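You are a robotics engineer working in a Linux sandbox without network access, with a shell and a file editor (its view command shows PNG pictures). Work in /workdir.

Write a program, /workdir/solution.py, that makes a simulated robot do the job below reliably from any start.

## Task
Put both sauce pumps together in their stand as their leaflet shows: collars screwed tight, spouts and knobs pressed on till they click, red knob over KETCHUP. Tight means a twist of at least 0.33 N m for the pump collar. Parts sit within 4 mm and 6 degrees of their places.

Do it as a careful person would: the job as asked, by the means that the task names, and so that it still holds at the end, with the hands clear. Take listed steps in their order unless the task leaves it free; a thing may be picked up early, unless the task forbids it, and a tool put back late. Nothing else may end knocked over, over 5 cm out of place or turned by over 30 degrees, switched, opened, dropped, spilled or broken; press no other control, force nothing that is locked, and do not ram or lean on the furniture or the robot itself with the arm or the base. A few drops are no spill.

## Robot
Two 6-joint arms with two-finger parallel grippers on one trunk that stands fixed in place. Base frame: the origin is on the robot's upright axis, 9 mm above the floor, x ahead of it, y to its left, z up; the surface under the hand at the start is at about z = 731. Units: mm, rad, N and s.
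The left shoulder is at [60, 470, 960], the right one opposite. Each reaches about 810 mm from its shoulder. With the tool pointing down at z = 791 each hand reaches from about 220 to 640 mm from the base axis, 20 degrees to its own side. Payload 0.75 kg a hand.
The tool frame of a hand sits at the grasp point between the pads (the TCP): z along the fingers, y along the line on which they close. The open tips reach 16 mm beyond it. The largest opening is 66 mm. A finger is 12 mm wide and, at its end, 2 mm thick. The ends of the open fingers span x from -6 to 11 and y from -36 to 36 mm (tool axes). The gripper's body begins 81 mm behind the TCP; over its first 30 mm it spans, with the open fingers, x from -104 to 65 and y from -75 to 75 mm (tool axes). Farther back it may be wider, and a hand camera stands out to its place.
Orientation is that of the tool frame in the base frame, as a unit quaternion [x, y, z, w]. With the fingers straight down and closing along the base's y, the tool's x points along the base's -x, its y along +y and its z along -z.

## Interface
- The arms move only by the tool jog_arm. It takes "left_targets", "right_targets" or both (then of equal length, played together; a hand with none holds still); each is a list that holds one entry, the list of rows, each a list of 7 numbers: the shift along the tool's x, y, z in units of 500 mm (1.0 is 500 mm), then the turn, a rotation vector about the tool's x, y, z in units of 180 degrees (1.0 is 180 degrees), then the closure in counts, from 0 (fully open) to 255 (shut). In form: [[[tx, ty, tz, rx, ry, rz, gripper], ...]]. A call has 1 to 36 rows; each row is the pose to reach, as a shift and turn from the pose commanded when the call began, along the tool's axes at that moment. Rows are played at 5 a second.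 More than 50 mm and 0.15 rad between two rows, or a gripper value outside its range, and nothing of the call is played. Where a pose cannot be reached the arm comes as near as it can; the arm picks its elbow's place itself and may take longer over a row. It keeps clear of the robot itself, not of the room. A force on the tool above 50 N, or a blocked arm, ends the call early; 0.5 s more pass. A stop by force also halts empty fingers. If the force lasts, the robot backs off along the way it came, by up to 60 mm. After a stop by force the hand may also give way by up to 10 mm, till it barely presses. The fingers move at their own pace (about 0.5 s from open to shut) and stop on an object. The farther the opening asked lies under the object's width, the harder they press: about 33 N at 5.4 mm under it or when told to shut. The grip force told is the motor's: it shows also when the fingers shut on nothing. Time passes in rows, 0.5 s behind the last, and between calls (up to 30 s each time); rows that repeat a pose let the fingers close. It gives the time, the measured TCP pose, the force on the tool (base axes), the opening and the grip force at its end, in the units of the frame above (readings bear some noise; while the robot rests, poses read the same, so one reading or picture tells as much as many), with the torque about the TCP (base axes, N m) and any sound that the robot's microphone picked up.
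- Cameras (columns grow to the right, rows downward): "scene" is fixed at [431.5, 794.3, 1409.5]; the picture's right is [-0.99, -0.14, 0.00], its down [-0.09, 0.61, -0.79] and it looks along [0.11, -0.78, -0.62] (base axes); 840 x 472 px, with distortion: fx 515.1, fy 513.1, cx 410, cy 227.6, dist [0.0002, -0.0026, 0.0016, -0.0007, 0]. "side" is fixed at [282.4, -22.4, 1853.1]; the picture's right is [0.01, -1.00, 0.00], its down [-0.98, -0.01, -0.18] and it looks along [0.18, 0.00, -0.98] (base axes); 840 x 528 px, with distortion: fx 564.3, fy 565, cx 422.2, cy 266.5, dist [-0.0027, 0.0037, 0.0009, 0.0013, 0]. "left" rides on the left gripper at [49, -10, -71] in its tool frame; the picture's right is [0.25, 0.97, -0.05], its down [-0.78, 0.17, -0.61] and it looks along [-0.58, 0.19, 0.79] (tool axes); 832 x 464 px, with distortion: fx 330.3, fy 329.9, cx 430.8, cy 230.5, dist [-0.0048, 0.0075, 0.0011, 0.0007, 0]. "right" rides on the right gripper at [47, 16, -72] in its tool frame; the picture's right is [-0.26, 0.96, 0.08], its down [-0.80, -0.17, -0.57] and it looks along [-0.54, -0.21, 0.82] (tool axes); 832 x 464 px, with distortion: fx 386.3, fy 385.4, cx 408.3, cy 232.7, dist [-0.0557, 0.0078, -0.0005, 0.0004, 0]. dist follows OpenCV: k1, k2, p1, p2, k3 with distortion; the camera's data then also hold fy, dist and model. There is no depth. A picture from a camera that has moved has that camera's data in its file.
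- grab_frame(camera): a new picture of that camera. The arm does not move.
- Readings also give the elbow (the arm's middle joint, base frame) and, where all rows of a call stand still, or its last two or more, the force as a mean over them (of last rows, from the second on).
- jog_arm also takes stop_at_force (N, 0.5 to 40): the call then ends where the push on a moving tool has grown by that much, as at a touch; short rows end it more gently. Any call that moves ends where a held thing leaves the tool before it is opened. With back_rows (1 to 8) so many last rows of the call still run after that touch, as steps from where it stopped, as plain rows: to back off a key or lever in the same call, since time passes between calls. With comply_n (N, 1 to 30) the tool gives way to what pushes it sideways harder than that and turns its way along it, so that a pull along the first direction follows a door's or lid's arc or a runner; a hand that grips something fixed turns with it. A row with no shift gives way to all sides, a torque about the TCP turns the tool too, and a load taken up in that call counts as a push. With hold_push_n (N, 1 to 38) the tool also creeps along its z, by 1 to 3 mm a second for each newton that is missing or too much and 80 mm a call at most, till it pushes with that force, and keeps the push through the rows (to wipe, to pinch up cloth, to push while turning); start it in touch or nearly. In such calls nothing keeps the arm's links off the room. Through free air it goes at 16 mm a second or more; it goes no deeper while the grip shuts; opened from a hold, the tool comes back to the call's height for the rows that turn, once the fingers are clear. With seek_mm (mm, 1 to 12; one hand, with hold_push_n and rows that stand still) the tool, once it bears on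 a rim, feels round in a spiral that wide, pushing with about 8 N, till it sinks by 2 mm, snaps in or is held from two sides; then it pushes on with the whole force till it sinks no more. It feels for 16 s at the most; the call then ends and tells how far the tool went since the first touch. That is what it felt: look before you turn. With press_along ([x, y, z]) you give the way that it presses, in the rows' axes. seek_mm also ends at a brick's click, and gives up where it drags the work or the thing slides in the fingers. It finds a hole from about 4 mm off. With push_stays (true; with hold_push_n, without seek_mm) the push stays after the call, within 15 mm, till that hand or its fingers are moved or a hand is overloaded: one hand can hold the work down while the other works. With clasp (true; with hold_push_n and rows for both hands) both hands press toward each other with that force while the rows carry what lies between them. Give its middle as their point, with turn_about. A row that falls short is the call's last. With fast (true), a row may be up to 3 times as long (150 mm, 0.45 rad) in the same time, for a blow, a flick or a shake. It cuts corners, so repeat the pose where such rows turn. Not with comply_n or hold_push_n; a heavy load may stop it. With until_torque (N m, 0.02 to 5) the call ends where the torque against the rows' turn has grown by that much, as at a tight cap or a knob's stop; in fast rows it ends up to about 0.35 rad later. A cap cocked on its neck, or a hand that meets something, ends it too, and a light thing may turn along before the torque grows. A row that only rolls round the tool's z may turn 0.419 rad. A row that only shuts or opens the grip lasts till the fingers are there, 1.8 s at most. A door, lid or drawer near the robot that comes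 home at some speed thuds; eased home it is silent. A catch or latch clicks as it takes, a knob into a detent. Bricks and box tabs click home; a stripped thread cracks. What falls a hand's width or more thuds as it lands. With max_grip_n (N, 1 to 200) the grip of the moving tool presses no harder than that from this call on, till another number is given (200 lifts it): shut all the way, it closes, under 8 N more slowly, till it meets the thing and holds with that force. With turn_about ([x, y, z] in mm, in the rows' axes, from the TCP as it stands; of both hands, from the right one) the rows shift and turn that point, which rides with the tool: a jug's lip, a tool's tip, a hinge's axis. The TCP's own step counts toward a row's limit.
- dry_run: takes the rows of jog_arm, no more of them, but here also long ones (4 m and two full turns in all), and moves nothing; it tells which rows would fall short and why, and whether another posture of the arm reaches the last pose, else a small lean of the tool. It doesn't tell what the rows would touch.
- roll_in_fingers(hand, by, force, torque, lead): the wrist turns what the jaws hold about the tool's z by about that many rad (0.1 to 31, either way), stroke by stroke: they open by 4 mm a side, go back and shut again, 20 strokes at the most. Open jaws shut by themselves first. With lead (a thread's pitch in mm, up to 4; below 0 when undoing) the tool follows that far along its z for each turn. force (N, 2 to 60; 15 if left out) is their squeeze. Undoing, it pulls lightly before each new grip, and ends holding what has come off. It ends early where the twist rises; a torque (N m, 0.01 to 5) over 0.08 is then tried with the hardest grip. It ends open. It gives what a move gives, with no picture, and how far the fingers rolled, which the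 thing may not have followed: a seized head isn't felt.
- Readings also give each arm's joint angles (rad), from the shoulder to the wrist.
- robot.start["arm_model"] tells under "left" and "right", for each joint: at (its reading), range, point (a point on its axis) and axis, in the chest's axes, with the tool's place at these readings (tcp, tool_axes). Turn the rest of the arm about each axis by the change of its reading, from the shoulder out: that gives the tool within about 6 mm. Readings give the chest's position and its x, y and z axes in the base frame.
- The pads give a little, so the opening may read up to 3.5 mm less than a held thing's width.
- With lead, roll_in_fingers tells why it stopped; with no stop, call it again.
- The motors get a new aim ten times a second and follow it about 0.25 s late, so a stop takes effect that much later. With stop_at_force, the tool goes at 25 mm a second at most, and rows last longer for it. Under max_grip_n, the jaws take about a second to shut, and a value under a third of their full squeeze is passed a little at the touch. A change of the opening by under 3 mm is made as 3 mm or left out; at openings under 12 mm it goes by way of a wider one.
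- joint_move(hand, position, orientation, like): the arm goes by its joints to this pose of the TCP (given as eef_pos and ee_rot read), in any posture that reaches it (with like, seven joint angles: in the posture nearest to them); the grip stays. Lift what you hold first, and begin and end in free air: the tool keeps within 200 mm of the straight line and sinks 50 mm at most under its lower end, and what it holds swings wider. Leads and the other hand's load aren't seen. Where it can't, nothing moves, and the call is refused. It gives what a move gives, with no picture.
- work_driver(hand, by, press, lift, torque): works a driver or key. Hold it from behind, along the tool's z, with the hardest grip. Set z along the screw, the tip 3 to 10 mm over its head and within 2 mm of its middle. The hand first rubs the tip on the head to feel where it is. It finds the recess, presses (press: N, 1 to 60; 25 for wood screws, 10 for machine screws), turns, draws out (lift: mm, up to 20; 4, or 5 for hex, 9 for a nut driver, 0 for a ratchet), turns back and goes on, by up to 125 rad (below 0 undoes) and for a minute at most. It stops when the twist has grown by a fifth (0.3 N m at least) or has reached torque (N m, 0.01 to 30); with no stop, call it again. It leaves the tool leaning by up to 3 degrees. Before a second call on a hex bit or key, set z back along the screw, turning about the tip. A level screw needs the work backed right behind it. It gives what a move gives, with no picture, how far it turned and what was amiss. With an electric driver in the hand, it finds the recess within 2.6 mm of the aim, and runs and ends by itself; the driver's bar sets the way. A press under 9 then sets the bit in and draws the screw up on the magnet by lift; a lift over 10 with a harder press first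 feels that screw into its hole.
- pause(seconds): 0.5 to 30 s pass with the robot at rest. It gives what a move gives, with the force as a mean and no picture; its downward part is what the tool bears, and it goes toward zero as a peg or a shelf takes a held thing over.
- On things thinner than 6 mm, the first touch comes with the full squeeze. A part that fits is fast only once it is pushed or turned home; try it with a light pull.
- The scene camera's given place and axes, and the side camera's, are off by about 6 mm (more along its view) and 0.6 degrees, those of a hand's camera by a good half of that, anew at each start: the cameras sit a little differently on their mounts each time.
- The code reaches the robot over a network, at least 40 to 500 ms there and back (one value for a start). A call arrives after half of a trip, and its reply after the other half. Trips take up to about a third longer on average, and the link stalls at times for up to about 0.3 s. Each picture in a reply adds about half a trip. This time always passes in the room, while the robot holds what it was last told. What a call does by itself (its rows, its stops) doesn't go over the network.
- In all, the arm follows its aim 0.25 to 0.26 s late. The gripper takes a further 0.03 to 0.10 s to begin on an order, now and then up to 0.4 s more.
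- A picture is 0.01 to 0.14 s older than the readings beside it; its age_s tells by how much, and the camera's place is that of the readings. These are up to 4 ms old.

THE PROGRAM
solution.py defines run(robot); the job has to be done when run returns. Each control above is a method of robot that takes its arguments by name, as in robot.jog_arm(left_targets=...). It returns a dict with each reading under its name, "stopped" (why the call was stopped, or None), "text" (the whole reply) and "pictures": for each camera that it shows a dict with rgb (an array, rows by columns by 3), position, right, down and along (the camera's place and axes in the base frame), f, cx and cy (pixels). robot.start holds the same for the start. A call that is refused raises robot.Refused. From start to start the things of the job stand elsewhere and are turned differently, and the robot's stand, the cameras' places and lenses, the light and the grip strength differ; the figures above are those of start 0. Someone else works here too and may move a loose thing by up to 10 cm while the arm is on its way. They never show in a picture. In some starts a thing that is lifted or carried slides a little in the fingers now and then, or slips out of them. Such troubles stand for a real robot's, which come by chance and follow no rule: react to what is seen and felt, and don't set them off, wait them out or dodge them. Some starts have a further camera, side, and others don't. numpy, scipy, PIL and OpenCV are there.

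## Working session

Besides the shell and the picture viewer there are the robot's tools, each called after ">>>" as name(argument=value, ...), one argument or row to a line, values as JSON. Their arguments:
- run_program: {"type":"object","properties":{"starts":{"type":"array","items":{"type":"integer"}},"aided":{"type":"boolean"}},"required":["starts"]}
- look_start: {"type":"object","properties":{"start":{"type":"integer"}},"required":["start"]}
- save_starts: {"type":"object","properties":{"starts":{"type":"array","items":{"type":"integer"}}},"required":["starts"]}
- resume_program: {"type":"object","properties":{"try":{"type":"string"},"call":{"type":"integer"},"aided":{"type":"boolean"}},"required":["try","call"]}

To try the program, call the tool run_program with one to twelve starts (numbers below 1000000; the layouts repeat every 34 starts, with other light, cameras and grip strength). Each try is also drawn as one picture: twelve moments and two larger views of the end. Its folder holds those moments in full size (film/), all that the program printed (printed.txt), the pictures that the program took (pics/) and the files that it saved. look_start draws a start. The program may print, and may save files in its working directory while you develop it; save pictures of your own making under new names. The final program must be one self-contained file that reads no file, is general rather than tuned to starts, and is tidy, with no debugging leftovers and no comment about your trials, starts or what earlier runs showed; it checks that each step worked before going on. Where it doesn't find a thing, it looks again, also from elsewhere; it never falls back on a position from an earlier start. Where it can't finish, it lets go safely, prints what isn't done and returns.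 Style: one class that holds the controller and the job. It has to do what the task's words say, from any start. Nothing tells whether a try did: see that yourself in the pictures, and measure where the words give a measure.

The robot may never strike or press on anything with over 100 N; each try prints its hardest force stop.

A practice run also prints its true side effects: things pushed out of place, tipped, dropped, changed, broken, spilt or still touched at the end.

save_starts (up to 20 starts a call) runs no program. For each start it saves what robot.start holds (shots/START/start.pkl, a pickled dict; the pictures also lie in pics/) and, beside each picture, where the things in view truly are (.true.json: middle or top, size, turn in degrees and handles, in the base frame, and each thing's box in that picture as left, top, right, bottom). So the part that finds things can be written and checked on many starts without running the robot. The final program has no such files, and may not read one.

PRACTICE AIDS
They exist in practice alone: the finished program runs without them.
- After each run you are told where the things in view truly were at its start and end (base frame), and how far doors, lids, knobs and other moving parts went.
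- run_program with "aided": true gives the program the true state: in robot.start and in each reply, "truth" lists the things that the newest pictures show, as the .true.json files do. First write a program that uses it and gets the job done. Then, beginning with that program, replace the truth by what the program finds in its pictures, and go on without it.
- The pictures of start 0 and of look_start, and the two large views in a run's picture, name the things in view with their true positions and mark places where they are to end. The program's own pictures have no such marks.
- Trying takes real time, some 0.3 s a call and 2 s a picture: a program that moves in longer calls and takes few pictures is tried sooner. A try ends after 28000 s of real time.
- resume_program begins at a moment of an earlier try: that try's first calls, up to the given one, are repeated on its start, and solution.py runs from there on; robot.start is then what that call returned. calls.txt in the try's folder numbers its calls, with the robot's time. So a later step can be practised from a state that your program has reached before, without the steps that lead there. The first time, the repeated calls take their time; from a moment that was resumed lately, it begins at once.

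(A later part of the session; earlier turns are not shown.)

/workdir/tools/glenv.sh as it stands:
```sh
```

```bash
cd /workdir && cat code/f_move.py code/g_plan.py code/h_job.py code/z_end.py tools/build.py
```

```text
    # ----------------------------------------------------------------------------------------------- moving

    def note_pose(self, arm, reading, q):
        arm.reading, arm.q = reading, joints(arm.shoulder, reading, q)[0] if abs(q[4]) > .05 else q

    def note(self, reply):
        for arm in self.arms:
            at, quaternion, angles, arm.width, arm.force, arm.moment = (np.array(reply[f"{arm.hand}_{name}"]) for name in (
                "eef_pos", "ee_rot", "joint angles", "gripper_width", "contact_force", "moment"))
            self.note_pose(arm, pose(Rotation.from_quat(quaternion).as_matrix(), at),
                           np.delete(angles, 2) * np.where([1, 0, 0, 1, 0, 1], -SIDE[arm.hand], 1))
        self.heard = reply.get("text", "")

    def play(self, arm, aims, **options):
        """Commands the tool through poses; tells whether a stop that the options ask for ended it."""
        rows = [arm.aim]
        for aim in aims:
            last, step = rows[-1], gap(rows[-1], aim)
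            count = int(max(norm(step[:3]) / .14, norm(step[3:]) / 47)) + 1
            rows += [nudged(last, step * (k + 1) / count) for k in range(count)]
        while len(rows) > 1:
            steps = gap(np.eye(4), inverse(arm.aim) @ np.array(rows[1:37]))
            steps = steps[np.cumsum(norm(steps[:, :3]) > 2.9) == 0]
            targets = np.c_[steps[:, 3:] / 500, steps[:, :3] / np.pi, [round(255 - 255 * arm.opening / WIDE_OPEN)] * len(steps)]
            reply = self.robot.jog_arm(**{f"{arm.hand}_targets": [targets.tolist()]}, **options)
            self.note(reply)
            rows = rows[len(steps):]
            arm.aim = rows[0]
            if reply["stopped"]:
                arm.aim, arm.way, arm.in_step = arm.reading, np.zeros(6), False
                if "as much as was asked" in reply["text"]:
                    return True
                raise RuntimeError(f"the {arm.hand} arm was stopped: {reply['stopped']}")
        return False

    def drive(self, arm, path, push=None, **options):
        """Takes the joints along a path, making up for sag and friction; in touch, with a push (N) at the tips."""
        path = np.array(path) - self.offsets[arm.slot]
        (sag, play), ways = sag_and_play(path), []
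        for step in np.diff(np.r_[arm.q[None], path], axis=0):
            arm.way = np.clip(arm.way + step / (.015 * DEG), -1, 1)
            ways.append(arm.way)
        aims = path - sag + ways * play + arm.trim
        if push is not None:
            aims += [np.r_[np.cross(apply(links(arm.shoulder, q)[3], TIPS), push), push] @ joint_twists(arm.shoulder, q)
                     / STIFFNESS for q in path]
        stopped = self.play(arm, links(arm.shoulder, np.r_[aims, aims[-1:]])[3], **options)
        if push is None and abs(arm.q[4]) > .15 and norm(path[-1] - arm.q) < .1:
            miss = span(links(arm.shoulder, path[-1])[3], arm.reading, 100)
            arm.trim = .9 * arm.trim + (path[-1] - arm.q) * np.clip(miss / 4, .25, .9)
        return stopped

    def reach(self, arm, T, near=None):
        return joints(arm.shoulder, T @ inverse(arm.tool.T), self.angles(arm) if near is None else near)

    def glide(self, arm, T, pace=8, push=None):
        """Moves the tool in a straight line, by about so many mm a row."""
        here = self.pose_of(arm.tool)
        shares = (1 - np.cos(np.linspace(0, np.pi, int(span(here, T) / pace + 2.7))[1:])) / 2
        path, margin = self.reach(arm, nudged(here, gap(here, T) * shares[:, None]))
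        if margin.min() < -.04:
            raise RuntimeError(f"the {arm.hand} arm does not reach that far")
        self.drive(arm, path, push)

    def close_in(self, arm, T, within=1., pace=8):
        """Glides through free air and corrects until the tool is within so many mm of the pose."""
        for _ in range(4):
            self.glide(arm, T, pace)
            if norm(gap(self.pose_of(arm.tool), T) * [60, 60, 60, 1, 1, .5]) < within:
                break

    def open_to(self, arm, opening):
        arm.opening = min(opening, WIDE_OPEN)
        self.play(arm, [arm.aim] * 2)

    def room(self, tools, balls, obstacles, far):
        """For each solid and each tool pose, how far it stays from balls that ride with the tool, up to far."""
        groups = np.pad(balls, ((0, -len(balls) % 16), (0, 0)), "edge").reshape(-1, 16, 4).astype("f")
        centres, found = groups[..., :3].mean(1), [np.full(len(tools), far, "f")]
        reach = (norm(groups[..., :3] - centres[:, None]) + groups[..., 3]).max(1) + far
        for shape, W, size in obstacles:
            M = (inverse(W) @ tools / size).astype("f")
            coarse = apply(M, centres).astype("f")
            for body in SOLIDS[shape]:
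                i, j = np.nonzero(distance_to(body, coarse) * size < reach)
                if len(i):
                    points = groups[j, :, :3] @ M[i, :3, :3].swapaxes(1, 2) + M[i, None, :3, 3]
                    found.append(found[0].copy())
                    np.minimum.at(found[-1], i, (distance_to(body, points) * size - groups[j, :, 3]).min(1))
        return np.array(found)

    def obstacles(self, but=None):
        return [("platform", np.eye(4), 1)] + [
            (frame.shape, self.pose_of(frame), self.scale) for frame in self.frames
            if frame.shape in SOLIDS and frame.known and frame is not but and not (frame.parent and frame.parent.arm)]

    def load(self, arm):
        """Balls round a hand and what it holds, in the tool's frame."""
        balls = hand_balls(max(arm.width, arm.opening))
        if arm.held:
            balls = np.r_[balls, np.insert(apply(scaled(arm.held.T, self.scale), arm.held.kind.cloud), 3, 3, axis=1)]
        return balls

    def apart(self, arm, path, others):
        """For each posture of an arm, how far it stays from the other arm in any of its postures."""
        found = []
        for one, postures in ((arm, path), (arm.other, others)):
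            balls = [(0, 0, -5, 40), (0, 40, -70, 55), (0, -40, -70, 55), (40, 0, -90, 42), (-70, 0, -120, 50),
                     (0, 0, -135, 50), (0, 0, -200, 55)]
            if one.held:
                balls.append((*apply(one.held.T, one.held.kind.shape.middle), one.held.kind.shape.radius))
            balls, (_, fore, _, tool) = np.array(balls), links(one.shoulder, np.array(postures))
            found += [np.concatenate([apply(tool, balls[:, :3]), apply(fore, np.outer([60, 150, 230], X))], 1),
                      np.r_[balls[:, 3], 55, 55, 55]]
        own, radii, theirs, their_radii = found
        return (norm(own[:, :, None, None] - theirs) - radii[:, None, None] - their_radii).min((1, 2, 3))

    def routes(self, arm, start, goal):
        """Ways from one posture to another, the plainest first."""
        def raised(q, height):
            tool = links(arm.shoulder, q)[3][:3, 3]
            return q - np.eye(6)[1] * max(height - tool[2], 0) / max(norm(tool - arm.shoulder), 300)

        heights = links(arm.shoulder, np.array([start, goal]))[3][:, 2, 3]
        for height in heights.min() + np.array([0, 30, 60, 100, 140, 190, 250, 320]):
            yield [start, raised(start, height), raised((start + goal) / 2, height), raised(goal, height), goal]
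        for number in range(60):
            via = [raised(q, height + self.random.uniform(20, 200)) + self.random.normal(0, number / 300, 6)
                   for q, height in zip((start, goal), heights)]
            between = arm.parked + self.random.random() * ((via[0] + via[1]) / 2 - arm.parked)
            yield np.clip([start, via[0], between, via[1], goal], JOINT_LOW + [0, 0, .35, 0, 0, 0], JOINT_HIGH)

    def travel(self, arm, goal):
        """Takes an arm to a posture on a way that keeps clear of everything; the other arm makes room."""
        start, balls, obstacles, best = self.angles(arm), self.load(arm), self.obstacles(), (-np.inf, None)
        if norm(goal - start) < .01:
            return
        for stops in self.routes(arm, start, goal):
            path = joint_line(stops, .018)
            tools = links(arm.shoulder, path)[3]
            room, way = self.room(tools, balls, obstacles, 25).min(0), np.r_[0, np.cumsum(span(tools[1:], tools[:-1], 100))]
            need = np.minimum(min(room[0], 8) - 2 + .2 * way, min(room[-1], 8) - 2 + .2 * (way[-1] - way)).clip(None, 22)
            best = max(best, ((room - need).min(), stops, room[1:-1].min(initial=25) - min(room[0], room[-1], 5)),
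                       key=lambda found: found[0])
            if best[0] >= 0:
                break
        if best[2] < -2:
            raise RuntimeError(f"the {arm.hand} arm finds no free way")
        path = joint_line(best[1], .004)
        gaps = self.apart(arm, path[::5], [self.angles(arm.other)])
        if gaps.min() < min(gaps[0] - 3, 15) and goal is not arm.parked:
            self.park(arm.other)
        ramp = np.cumsum([1, 2, 4, 7, 10] + [13] * (len(path) // 13))
        ramp = np.r_[0, ramp[ramp < len(path) / 2]]
        self.drive(arm, path[np.unique(np.r_[ramp[1:], len(path) // 2, len(path) - 1 - ramp])])
        if not arm.in_step:
            self.get_in_step(arm, self.angles(arm))

    def get_in_step(self, arm, q):
        """An absolute move in free air, after which the commanded pose is known exactly."""
        q = q - self.offsets[arm.slot]
        aim = links(arm.shoulder, q - sag_and_play(q)[0])[3]
        like = np.insert(q * np.where([1, 0, 0, 1, 0, 1], -SIDE[arm.hand], 1), 2, 0)
        self.note(self.robot.joint_move(hand=arm.hand, position=aim[:3, 3].tolist(), like=like.tolist(),
                                        orientation=Rotation.from_matrix(aim[:3, :3]).as_quat().tolist()))
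        arm.aim, arm.way, arm.in_step = aim, np.zeros(6), True

    def park(self, arm):
        self.travel(arm, arm.parked)

    def make_room(self, arm, postures):
        if self.apart(arm, postures, [self.angles(arm.other)]).min() < 15:
            self.park(arm.other)

    def watch(self, arm, point, others, rise=30):
        """Puts a hand where its camera sees a point from about so many degrees above, clear of the other arm."""
        radial = np.arctan2(*(point - arm.shoulder)[1::-1])
        aside, above, distance = (grid.ravel() for grid in np.meshgrid(
            np.arange(-60, 61, 15), rise + np.arange(-10, 31, 10), [170, 210, 260, 330]))
        R = tool_axes(radial + aside * DEG, (52 - above) * DEG)
        eyes = point - R @ arm.mount[:3, 2] * distance[:, None]
        postures, margin = self.reach(arm, pose(R, eyes - R @ arm.mount[:3, 3]), np.zeros(6))
        cost = np.abs(aside) / 40 + np.abs(above - rise) / 20 + distance / 60 + 99 * (margin < .03)
        tools = links(arm.shoulder, postures)[3]
        cost += 99 * (self.room(tools, self.load(arm), self.obstacles(), 30).min(0) < 28)
        cost += 99 * (self.apart(arm, postures, others) < 18)
        ring = point + 14 * np.array([X, Y, -X, -Y, 0 * Z])
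        busy = links(arm.other.shoulder, np.array(others[-1]))[3]
        bodies = [(MESHES[shape], scaled(W, size)) for shape, W, size in self.obstacles() if shape in MESHES]
        bodies += [(MESHES["finger"], busy @ finger.T) for finger in arm.other.fingers]
        for k in np.argsort(cost)[:30]:
            to_camera = inverse(tools[k] @ arm.mount)
            points = apply(to_camera, ring)
            cost[k] += 1.5 * (cast([(shape, to_camera @ W) for shape, W in bodies], points / points[:, 2:])[0]
                              < points[:, 2] - 30).sum() - 9
        if cost.min() > 50:
            return False
        self.travel(arm, postures[cost.argmin()])
        return True

    # --------------------------------------------------------------------------------------------- planning

    def grips_of(self, kind):
        return stretched(kind.grips, self.scale) @ pose(at=-TIPS)

    def crowding(self, tools, openings, obstacles):
        """The cost of being near to things, at tool poses and on the way there."""
        cost = np.zeros(len(tools))
        for back, opening in itertools.product((0, 14, 34), np.unique(openings)):
            i = np.flatnonzero((openings == opening) & np.isfinite(cost))
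            room = self.room(backed(tools[i], back), hand_balls(opening * self.scale), obstacles, 12)
            cost[i] = np.maximum(cost[i], np.where(room < .5, np.inf, 8 * np.exp(-np.abs(room) / 2.5) - .06).sum(0))
        return cost

    def strain(self, arm, tools, lift):
        """The cost of tool poses to an arm that must also lift them and draw them back."""
        cost, i = np.full(len(tools), np.inf), np.flatnonzero(tools[:, 2, 2] < .1)
        i = i[norm(tools[i, :3, 3] - HAND * tools[i, :3, 2] - arm.shoulder) < norm(UPPER_ARM) + FOREARM]
        q, margin = joints(arm.shoulder, tools[i])
        moved, margins = joints(arm.shoulder, np.array([shifted(tools[i], lift * Z), backed(tools[i], 45)]), q)
        margin, bend = np.minimum(margin, margins.min(0)), (np.r_[q[None], moved][..., 4] * np.sign(q[:, 4])).min(0)
        cost[i] = np.where(margin < 0, np.inf, 1.5 * np.exp(-np.abs(margin) / .06) + 6 * np.exp(-bend.clip(0) / .14)
                           + .15 * (q[:, 3] ** 2 + q[:, 5] ** 2) + 2 * (1 + tools[i, 2, 2]) ** 2)
        return cost

    def holds(self, arm, part, places, grips, openings, lift):
        """For each place of a part and each grip, the least cost of holding it so, and the tool's pose."""
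        tools = places[:, None, None] @ stretched(part.kind.likes, self.scale) @ grips[:, None]
        shape, tools = tools.shape[:3], tools.reshape(-1, 4, 4)
        cost = self.strain(arm, tools, lift)
        i = np.flatnonzero(np.isfinite(cost))
        cost[i] += self.crowding(tools[i], np.broadcast_to(openings[:, None], shape).ravel()[i], self.obstacles(part))
        best = cost.reshape(shape).argmin(2) + np.arange(0, len(cost), shape[2]).reshape(shape[:2])
        return cost[best], tools[best]

    def spots(self, part):
        """Poses in which a part can be laid down in the open, for a new grip or for the other hand."""
        kind, stand = part.kind, self.pose_of(self.stand)
        things = [thing for thing in self.obstacles(part) if thing[0] != "mat"]
        points = np.array(list(itertools.product(range(-290, 100, 15), range(-400, 401, 20), [0.])))
        points[:, 2] = self.ground(points)
        rim = min(kind.shape.radius, 65) + 12
        points = points[np.ptp(self.ground(points[:, None] + rim * np.array([X, Y, -X, -Y, 0 * Z])), axis=1) == 0]
        places = stand @ pose(at=points * self.scale)
        room = self.room(places, np.array([[0, 0, 10, 0], [0, 0, 60, 0]]), things, rim + 70).min(0)
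        points = points[np.unique([(norm(places[:, :2, 3] - wish) - 5 * room).argmin()
                                   for wish in ((340, 0), (380, 260), (380, -260))])]
        poses = np.array([pose(about(Z, azimuth * DEG), point) @ rest for point in points
                          for rest in kind.rests[:2 if kind.turns == ROUND or kind.name == "spout" else 1]
                          for azimuth in range(0, 360 // kind.turns if abs(rest[2, 2]) > .99 else 360, 30)])
        poses = poses[np.ptp(self.ground(apply(poses, kind.cloud)), axis=1) == 0]
        poses = stand @ stretched(poses, self.scale)
        return poses[self.room(poses, np.insert(kind.cloud * self.scale, 3, 0, axis=1), things, 20).min(0) > 15]

    def plan(self, part, goal, patience):
        """The cost, the arm and the grip for taking a part, and the spot where it has to be laid down first, if any."""
        kind, grips = part.kind, self.grips_of(part.kind)
        own = kind.costs + self.crowding(grips, kind.openings, [(kind.name, np.eye(4), self.scale)]) / 2

        def costs(places, lift, wanted):
            found = np.full((len(places), 2, len(grips)), np.inf)
            for number, arm in enumerate(self.arms):
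                i = np.flatnonzero(np.isfinite(np.broadcast_to(wanted, (2, len(grips)))[number]))
                if len(i) and len(places):
                    found[:, number, i] = self.holds(arm, part, places, grips[i], kind.openings[i], lift)[0]
            return found

        start = costs(self.pose_of(part)[None], 35, own)[0] + own
        end = costs(goal[None], kind.mouth - kind.drop + 14, own)[0]
        totals, spots = (start + end)[None], []
        if not totals.min() < start.min() + (end + own).min() + patience and np.isfinite(start.min() + end.min()):
            spots = self.spots(part)
            for wanted in (np.minimum(start, end), own):
                between, onward = costs(spots, 30, wanted), end
                for _ in range(3):
                    via = between + (between + own + onward).min((1, 2), keepdims=True) + patience
                    onward = np.minimum(end, via.min(0, initial=np.inf))
                totals = start + np.r_[end[None], via]
                if totals.min() < 30 + patience:
                    break
        spot, number, grip = np.unravel_index(totals.argmin(), totals.shape)
        return Record(cost=totals.min(), arm=self.arms[number], grip=grip, spot=spots[spot - 1] if spot else None)

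    # ------------------------------------------------------------------------------------------------ steps

    def find_stand(self, pictures):
        """Places the stand by the fixed cameras, then the hands by the stand."""
        fixed, middles = {name: picture for name, picture in pictures.items() if name not in HANDS}, []
        for name, picture in fixed.items():
            view, C = develop(self.net, picture), self.cameras[name].T
            rays = rays_through(view, *np.nonzero((view.labels == L.rim) | (view.labels == L.well))) @ C[:3, :3].T
            middles.append(C[:3, 3] + rays * (830 - C[2, 3]) / rays[:, 2:])
        middles = np.concatenate(middles)
        if len(middles) < 50:
            return False
        self.stand.T = pose(at=np.median(middles, 0) - 80 * Z)
        fits = [self.take_in(fixed)] + [self.take_in({hand: pictures[hand]}) for hand in HANDS]
        return np.mean(fits) > .4

    def survey(self):
        """Finds the stand and all the parts."""
        if not self.find_stand(self.robot.start["pictures"]):
            raise RuntimeError("the stand is not to be seen")
        for arm in self.arms:
            self.get_in_step(arm, self.angles(arm))
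        for arm in self.arms:
            for x, y, z, azimuth, tilt in ((-130, 110, 190, -15, 0), (-90, 300, 170, 0, -10), (-60, 440, 170, -65, 5)):
                T = pose(tool_axes(azimuth * DEG * SIDE[arm.hand], tilt * DEG), (x, y * SIDE[arm.hand], z))
                self.travel(arm, self.reach(arm, self.in_world(self.stand, T))[0].clip([-3, -3, .6, -3, -3, -3]))
                self.look(arm.hand)
        for kind in sorted(KINDS.values(), key=lambda kind: -kind.shape.radius):
            for _ in range(1 if kind.name in ("pan", "grate") else 2):
                part = self.add_frame(self.stand, np.eye(4), np.zeros(6), kind.name)
                part.kind, part.bay = kind, None
                self.parts.append(part)
                self.find(part)


def run(robot):
    PumpAssembly(robot).run()


"""python tools/build.py [NET] -> /workdir/build/sol.py"""
import sys,glob,os,lzma,base64,numpy as np
sys.path.insert(0,'/workdir/tools');os.makedirs('/workdir/build',exist_ok=True)
if len(sys.argv)>1:
    import train
    _,ints,sc=train.quantise(np.load(f'/workdir/data/{sys.argv[1]}.npy'))
    raw=b''.join(sc[2*k].tobytes()+sc[2*k+1].tobytes()+q.tobytes() for k,q in enumerate(ints))
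    t=base64.b85encode(lzma.compress(raw,lzma.FORMAT_XZ,filters=[dict(id=lzma.FILTER_LZMA2,preset=9|lzma.PRESET_EXTREME,lc=0,lp=0,pb=0)])).decode()
    open('/workdir/build/weights.txt','w').write('WEIGHTS = """\n'+'\n'.join(t[i:i+120] for i in range(0,len(t),120))+'\n"""\n')
s=''.join(open(f).read() for f in sorted(glob.glob('/workdir/code/*.py')))
open('/workdir/build/sol.tmp','w').write(s+(open('/workdir/build/weights.txt').read() if os.path.exists('/workdir/build/weights.txt') else ''));os.replace('/workdir/build/sol.tmp','/workdir/build/sol.py')
compile(s,'sol','exec');print(s.count('\n'),'lines',os.path.getsize('/workdir/build/sol.py'),'bytes')
```

View /workdir/start0/pics/000_scene.png

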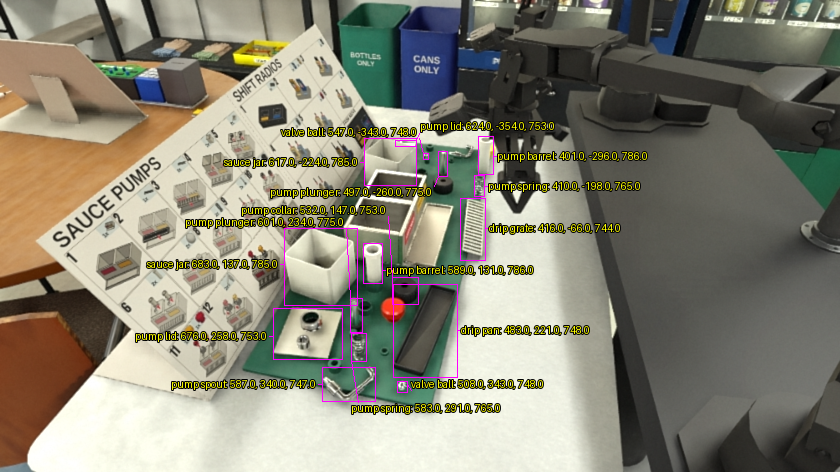

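```bash
cd /workdir && ls v | head -80; cat tools/train.py; cat tools/env.sh
```

```text
a.png
b.png
fviews.pkl
fviews2.pkl
kerr.pkl
scenes.pkl
scenes1.pkl
scenes2.pkl
scenes3.pkl
scenes4.pkl
scenes5.pkl
scenes6.pkl
top0.png
top1.png
top2.png
top3.png
top4.png
"""python tools/train.py NAME STEPS LR REALSHARE [INIT] ; start several for more cores (shared weights)."""
import sys,os,glob,time,numpy as np,cv2
from scipy.linalg.blas import sgemm
from scipy.sparse import csr_matrix
sys.path.insert(0,'/workdir/src');from a_geom import LABELS,L
cv2.setNumThreads(1)
CH=[32,48,64,64,64];K=len(LABELS)
SH=[(48,32),(288,32)]
for a,b in zip(CH,CH[1:]):SH+=[(4*a,b),(9*b,b),(9*b,b)]
for a,b in zip(CH[::-1],CH[-2::-1]):SH+=[(a,b),(9*b,b)]
SH+=[(32,K)];NP=sum((a+1)*b for a,b in SH)
def views(f):
    o=0;W=[]
    for a,b in SH:m=f[o:o+(a+1)*b].reshape(a+1,b);W.append((m[:-1],m[-1]));o+=m.size
    return W
def edge0(y):y[0]=0;y[-1]=0;y[:,0]=0;y[:,-1]=0;return y
def pad(x):y=np.empty((x.shape[0]+2,x.shape[1]+2,x.shape[2]),'f');y[1:-1,1:-1]=x;return edge0(y)
def conv(x,W,y):
    h,w,c=x.shape;X=x.reshape(-1,c);Yf=y.reshape(h*w,-1)[w+1:-w-1];B=990000//(c*c)//16*16;Wt=[k.T for k in W.reshape(9,c,-1)]
    for o in range(0,len(Yf),B):
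        t=Yf[o:o+B].T;n=t.shape[1]
        for k in range(9):s=o+k//3*w+k%3;sgemm(1.,Wt[k],X[s:s+n].T,1.,t,0,0,1)
    return edge0(y)
def convb(x,W,g,G,dx):
    h,w,c=x.shape;X=x.reshape(-1,c);gf=g.reshape(h*w,-1)[w+1:-w-1];B=990000//(c*c)//16*16;Gt=[k.T for k in G[0].reshape(9,c,-1)]
    for o in range(0,len(gf),B):
        t=gf[o:o+B].T;n=t.shape[1]
        for k in range(9):s=o+k//3*w+k%3;sgemm(1.,t,X[s:s+n].T,1.,Gt[k],0,1,1)
    G[1][:]+=np.ones(len(gf),'f')@gf
    return conv(g,np.ascontiguousarray(W.reshape(9,c,-1)[::-1].transpose(0,2,1)),dx)
def full(x,b):y=np.empty_like(x);y.reshape(len(x),-1)[:]=np.tile(b,x.shape[1]);return y
def relu(x):return np.maximum(x,0,out=x)
MIX=np.array([[1.4,8,0],[1.4,-8,-8],[1.4,0,8]],'f')
def prep(rgb):return cv2.transform(cv2.LUT(rgb,(np.sqrt(np.arange(256)/255)-.62).astype('f')),MIX.T)
def upb(g):
    """adjoint of bilinear doubling; g is padded"""
    g=g.copy();g[0]=g[1];g[-1]=g[-2];g[:,0]=g[:,1];g[:,-1]=g[:,-2];a=g[1:-2:2]+g[2:-1:2];a*=3;a+=g[:-3:2];a+=g[3::2];b=a[:,1:-2:2]+a[:,2:-1:2];b*=3;b+=a[:,:-3:2];b+=a[:,3::2];b*=1/16;return b
def forward(W,rgb):
    x=pad(prep(rgb));h,w=rgb.shape[0]//2,rgb.shape[1]//2
    c0=np.lib.stride_tricks.as_strided(x,(h,w,4,12),(x.strides[0]*2,24,x.strides[0],4)).reshape(-1,48);a0=pad(relu(c0@W[0][0]+W[0][1]).reshape(h,w,-1));e=[relu(conv(a0,W[1][0],full(a0,W[1][1])))];D=[];Up=[];i=2
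    for l in range(4):
        h//=2;w//=2;c=e[-1][1:-1,1:-1].reshape(h,2,w,-1).transpose(0,2,1,3).reshape(h*w,-1);a=pad(relu(c@W[i][0]+W[i][1]).reshape(h,w,-1));b=relu(conv(a,W[i+1][0],full(a,W[i+1][1])));e.append(relu(conv(b,W[i+2][0],a+W[i+2][1])));D.append((c,a,b));i+=3
    x=e[4]
    for l in(3,2,1,0):
        c=x[1:-1,1:-1].reshape(h*w,-1);a=e[l].copy();a[1:-1,1:-1]+=cv2.resize((c@W[i][0]+W[i][1]).reshape(h,w,-1),(2*w,2*h));relu(a);h*=2;w*=2;x=conv(a,W[i+1][0],a+W[i+1][1])
        if l:relu(x)
        Up.append((c,a,x));i+=2
    return x,(c0,a0,e,D,Up)
def backward(W,G,g,tape):
    c0,a0,e,D,Up=tape;i=len(W)-1;ge=[]
    def lin(i,c,g):G[i][0][:]+=c.T@g;G[i][1][:]+=np.ones(len(g),'f')@g
    for l in range(4):
        i-=2;c,a,x=Up[3-l]
        if l:g*=x>0
        g=convb(a,W[i+1][0],g,G[i+1],g.copy());g*=a>0;ge.append(g);u=upb(g);uf=u.reshape(len(c),-1);lin(i,c,uf);g=pad((uf@W[i][0].T).reshape(*u.shape[:2],-1))
    for l in(3,2,1,0):
        i-=3;c,a,b=D[l];g*=e[l+1]>0;gb=convb(b,W[i+2][0],g,G[i+2],np.zeros_like(b));gb*=b>0;g=convb(a,W[i+1][0],gb,G[i+1],g);g*=a>0;h,w=a.shape[0]-2,a.shape[1]-2;gf=g[1:-1,1:-1].reshape(h*w,-1);lin(i,c,gf)
        g=ge[l];g[1:-1,1:-1]+=(gf@W[i][0].T).reshape(h,w,2,-1).transpose(0,2,1,3).reshape(2*h,2*w,-1)
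    g*=e[0]>0;g=convb(a0,W[1][0],g,G[1],np.zeros_like(a0));g*=a0>0;lin(0,c0,g[1:-1,1:-1].reshape(len(c0),-1))
def logits(W,rgb):
    h,w=rgb.shape[:2];x=forward(W,np.pad(rgb,((0,-h%32),(0,-w%32),(0,0)),'edge'))[0][1:h//2+1,1:w//2+1];return x@W[-1][0]+W[-1][1]
IMP=np.ones(256,'f')*1.6;IMP[[L.room,L.mat,L.robot]]=.45;IMP[[L.holder,L.wall,L.well,L.ketchup,L.mustard]]=.9;IMP[[L.ball,L.socket,L.socket_in,L.plug,L.piston,L.rod,L.collar_in,L.stem,L.hub,L.bore,L.spring_end,L.flange]]=2.6
def augment(rgb,r):
    U,G=r.uniform,r.normal;v=(np.arange(256)[:,None]/255)*np.exp(G(0,.035,3)+G(0,.03)*np.array([1,-1,1])+np.clip(G(0,.15),-.45,.25));k=U(.7,.95);v=np.where(v>k,k+(1-k)*np.tanh((v-k)/(1-k)),v)**np.exp(G(0,.1));b=U(-.04,.04)
    x=cv2.LUT(rgb,((v*(U(.94,1)-b)+b)*255).astype('f')[:,None]);s=U(.8,1.2);x=cv2.transform(x,np.eye(3)*s+(1-s)/3);t=U(.3,1.15);x=cv2.GaussianBlur(x,(0,0),t)
    o=r.integers(0,256,2);n=NOISE[r.integers(3)][o[0]:o[0]+x.shape[0],o[1]:o[1]+x.shape[1]];x=cv2.scaleAdd(n,U(0,2.1)**2,x)
    if r.random()<.7:a=U(0,1);x=cv2.addWeighted(x,1+a,cv2.GaussianBlur(x,(0,0),U(.9,1.6)),-a,0)
    return cv2.convertScaleAbs(relu(x))
def sample(lab,r,n=3072):
    k=np.ones((3,3),'u1');hi=cv2.dilate(lab,k);imp=cv2.LUT(lab,IMP);b=((hi!=cv2.erode(lab,k))&(hi<255))*cv2.dilate(imp,k)**1.3
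    s=cv2.resize(b+imp**2*.012,None,fx=.25,fy=.25,interpolation=cv2.INTER_AREA);w=cv2.GaussianBlur(s,(0,0),.7)+cv2.GaussianBlur(s,(0,0),3)*.4+.008;c=np.cumsum(w.ravel());j=np.searchsorted(c,(np.arange(n)+r.random())/(n+1)*c[-1])
    y=j//w.shape[1]*4+r.integers(0,4,n);x=j%w.shape[1]*4+r.integers(0,4,n);ok=lab[y,x]<255;return y[ok],x[ok],min(1.6,(w.mean()/.12)**.6)
def one(W,G,rgb,lab,r):
    y,x,wt=sample(lab,r)
    if len(y)<50:return 0,0
    f,tape=forward(W,rgb);h,w,c=f.shape;fy=np.clip(y/2+.75,1,h-2.001);fx=np.clip(x/2+.75,1,w-2.001);iy,ix=fy.astype(int),fx.astype(int);fy-=iy;fx-=ix;i=iy*w+ix;n=len(i)
    S=csr_matrix((np.c_[(1-fy)*(1-fx),(1-fy)*fx,fy*(1-fx),fy*fx].astype('f').ravel(),np.c_[i,i+1,i+w,i+w+1].ravel(),np.arange(n+1)*4),(n,h*w));p=S@f.reshape(-1,c);z=p@W[-1][0]+W[-1][1];z-=z.max(1)[:,None];np.maximum(z,-22,out=z);np.exp(z,out=z);z/=z.sum(1)[:,None];t=lab[y,x];pt=z[np.arange(n),t]
    if G is not None:
        z-=.0002/K;z[np.arange(n),t]-=.9998;z*=np.float32(wt/3072);G[-1][0][:]+=p.T@z;G[-1][1][:]+=z.sum(0);backward(W,G,edge0((S.T@(z@W[-1][0].T)).reshape(h,w,c)),tape)
    return -np.log(pt).mean()*wt,wt
def ortho(M):
    M=M/(np.linalg.norm(M)+1e-12)
    for _ in range(5):A=M.T@M;M=3.4445*M+M@(-4.775*A+2.0315*A@A)
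    return M
def quantise(f,step=.2):
    o=f.copy();ints=[];scales=[]
    for w,b in views(o):
        s=np.float16(np.sqrt((w**2).mean(0))*step*min(1,(w.size/30000)**.5)*(1.15 if w.size>3e4 else .9)+1e-4);s=np.maximum(s,np.float16(np.abs(w).max(0)/120));q=np.round(w/s);w[:]=q*s;b[:]=np.float16(b);ints.append(q.astype('i1'));scales+=[s,np.float16(b)]
    return o,ints,scales
_n=np.random.default_rng(0).normal(0,1,(512,512,4)).astype('f');_n=_n[...,:3]*.6+_n[...,3:]*.8;NOISE=[_n,cv2.GaussianBlur(_n,(0,0),.55)*1.7,cv2.GaussianBlur(_n,(0,0),.9)*2.4]
def fetch(fs,r):
    with open(fs[r.integers(len(fs))],'rb') as f:n=(os.fstat(f.fileno()).st_size-128)//262144;a=np.frombuffer(os.pread(f.fileno(),262144,128+262144*int(r.integers(n))),'u1').reshape(256,256,4)
    if r.random()<.5:a=a[:,::-1]
    if r.random()<.04:a=np.rot90(a,r.integers(4))
    return augment(np.ascontiguousarray(a[...,:3]),r),np.ascontiguousarray(a[...,3])
if __name__=='__main__':
    name,steps,lr,share=sys.argv[1],int(sys.argv[2]),float(sys.argv[3]),float(sys.argv[4]);r=np.random.default_rng();path=f'/dev/shm/{name}.bin';new=not os.path.exists(path);M=np.asarray(np.memmap(path,'f','w+' if new else 'r+',shape=(3*NP+1,)));P,M1,M2=M[:-1].reshape(3,-1)
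    if new:
        for k,(w,b) in enumerate(views(P)):w[:]=r.normal(0,(2/len(w))**.5*(.4 if k in(4,7,10,13) or k>13 else 1),w.shape)
        if len(sys.argv)>5:P[:]=np.load(sys.argv[5])
    acc=np.zeros((2,2));t0=time.time();done=0
    while M[-1]<steps:
        if done%50==0:fs=[glob.glob('/workdir/data/syn_*.npy'),glob.glob('/workdir/data/real_*.npy')]
        u=M[-1]/steps;g=np.zeros(NP,'f');G=views(g);W=views(quantise(P)[0] if share and u>.85 else P.copy())
        for b in range(8):k=int(r.random()<share);acc[k]+=one(W,G,*fetch(fs[k],r),r)
        n=np.linalg.norm(g)
        if not np.isfinite(n):continue
        g/=n;M[-1]+=1;s=int(M[-1]);e=np.float32(lr*min(s/150,1,(1-u)/.7+.003));M1*=.92;M1+=.08*g;M2*=.995;M2+=.005*g*g+1e-20;ad=views(M1/(np.sqrt(M2/np.float32(1-.995**s))+1e-7))
        for k,((w,b),(m,_),(a,ab)) in enumerate(zip(views(P),views(M1*.92+.08*g),ad)):
            w*=1-e*.03;w-=e*(a*1.5 if k==len(SH)-1 else ortho(m)*np.float32(3.2*max(1,w.shape[1]/len(w))**.5));b-=e*ab
        done+=1
        if done%250==0:print(s,(acc[:,0]/(acc[:,1]+1e-9)).round(4),round(time.time()-t0),flush=True);acc*=0;np.save(f'/workdir/data/{name}.npy',P)
    np.save(f'/workdir/data/{name}.npy',P)
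. /workdir/tools/glenv.sh
export LP_NUM_THREADS=0 OPENBLAS_NUM_THREADS=1 MALLOC_MMAP_THRESHOLD_=1000000000 MALLOC_TRIM_THRESHOLD_=1000000000
bgrun(){ python -c "import subprocess,sys;subprocess.Popen(sys.argv[2:],stdout=open(sys.argv[1],'w'),stderr=subprocess.STDOUT,stdin=subprocess.DEVNULL,start_new_session=True,preexec_fn=lambda:__import__('os').nice(15))" "$@"; }
```

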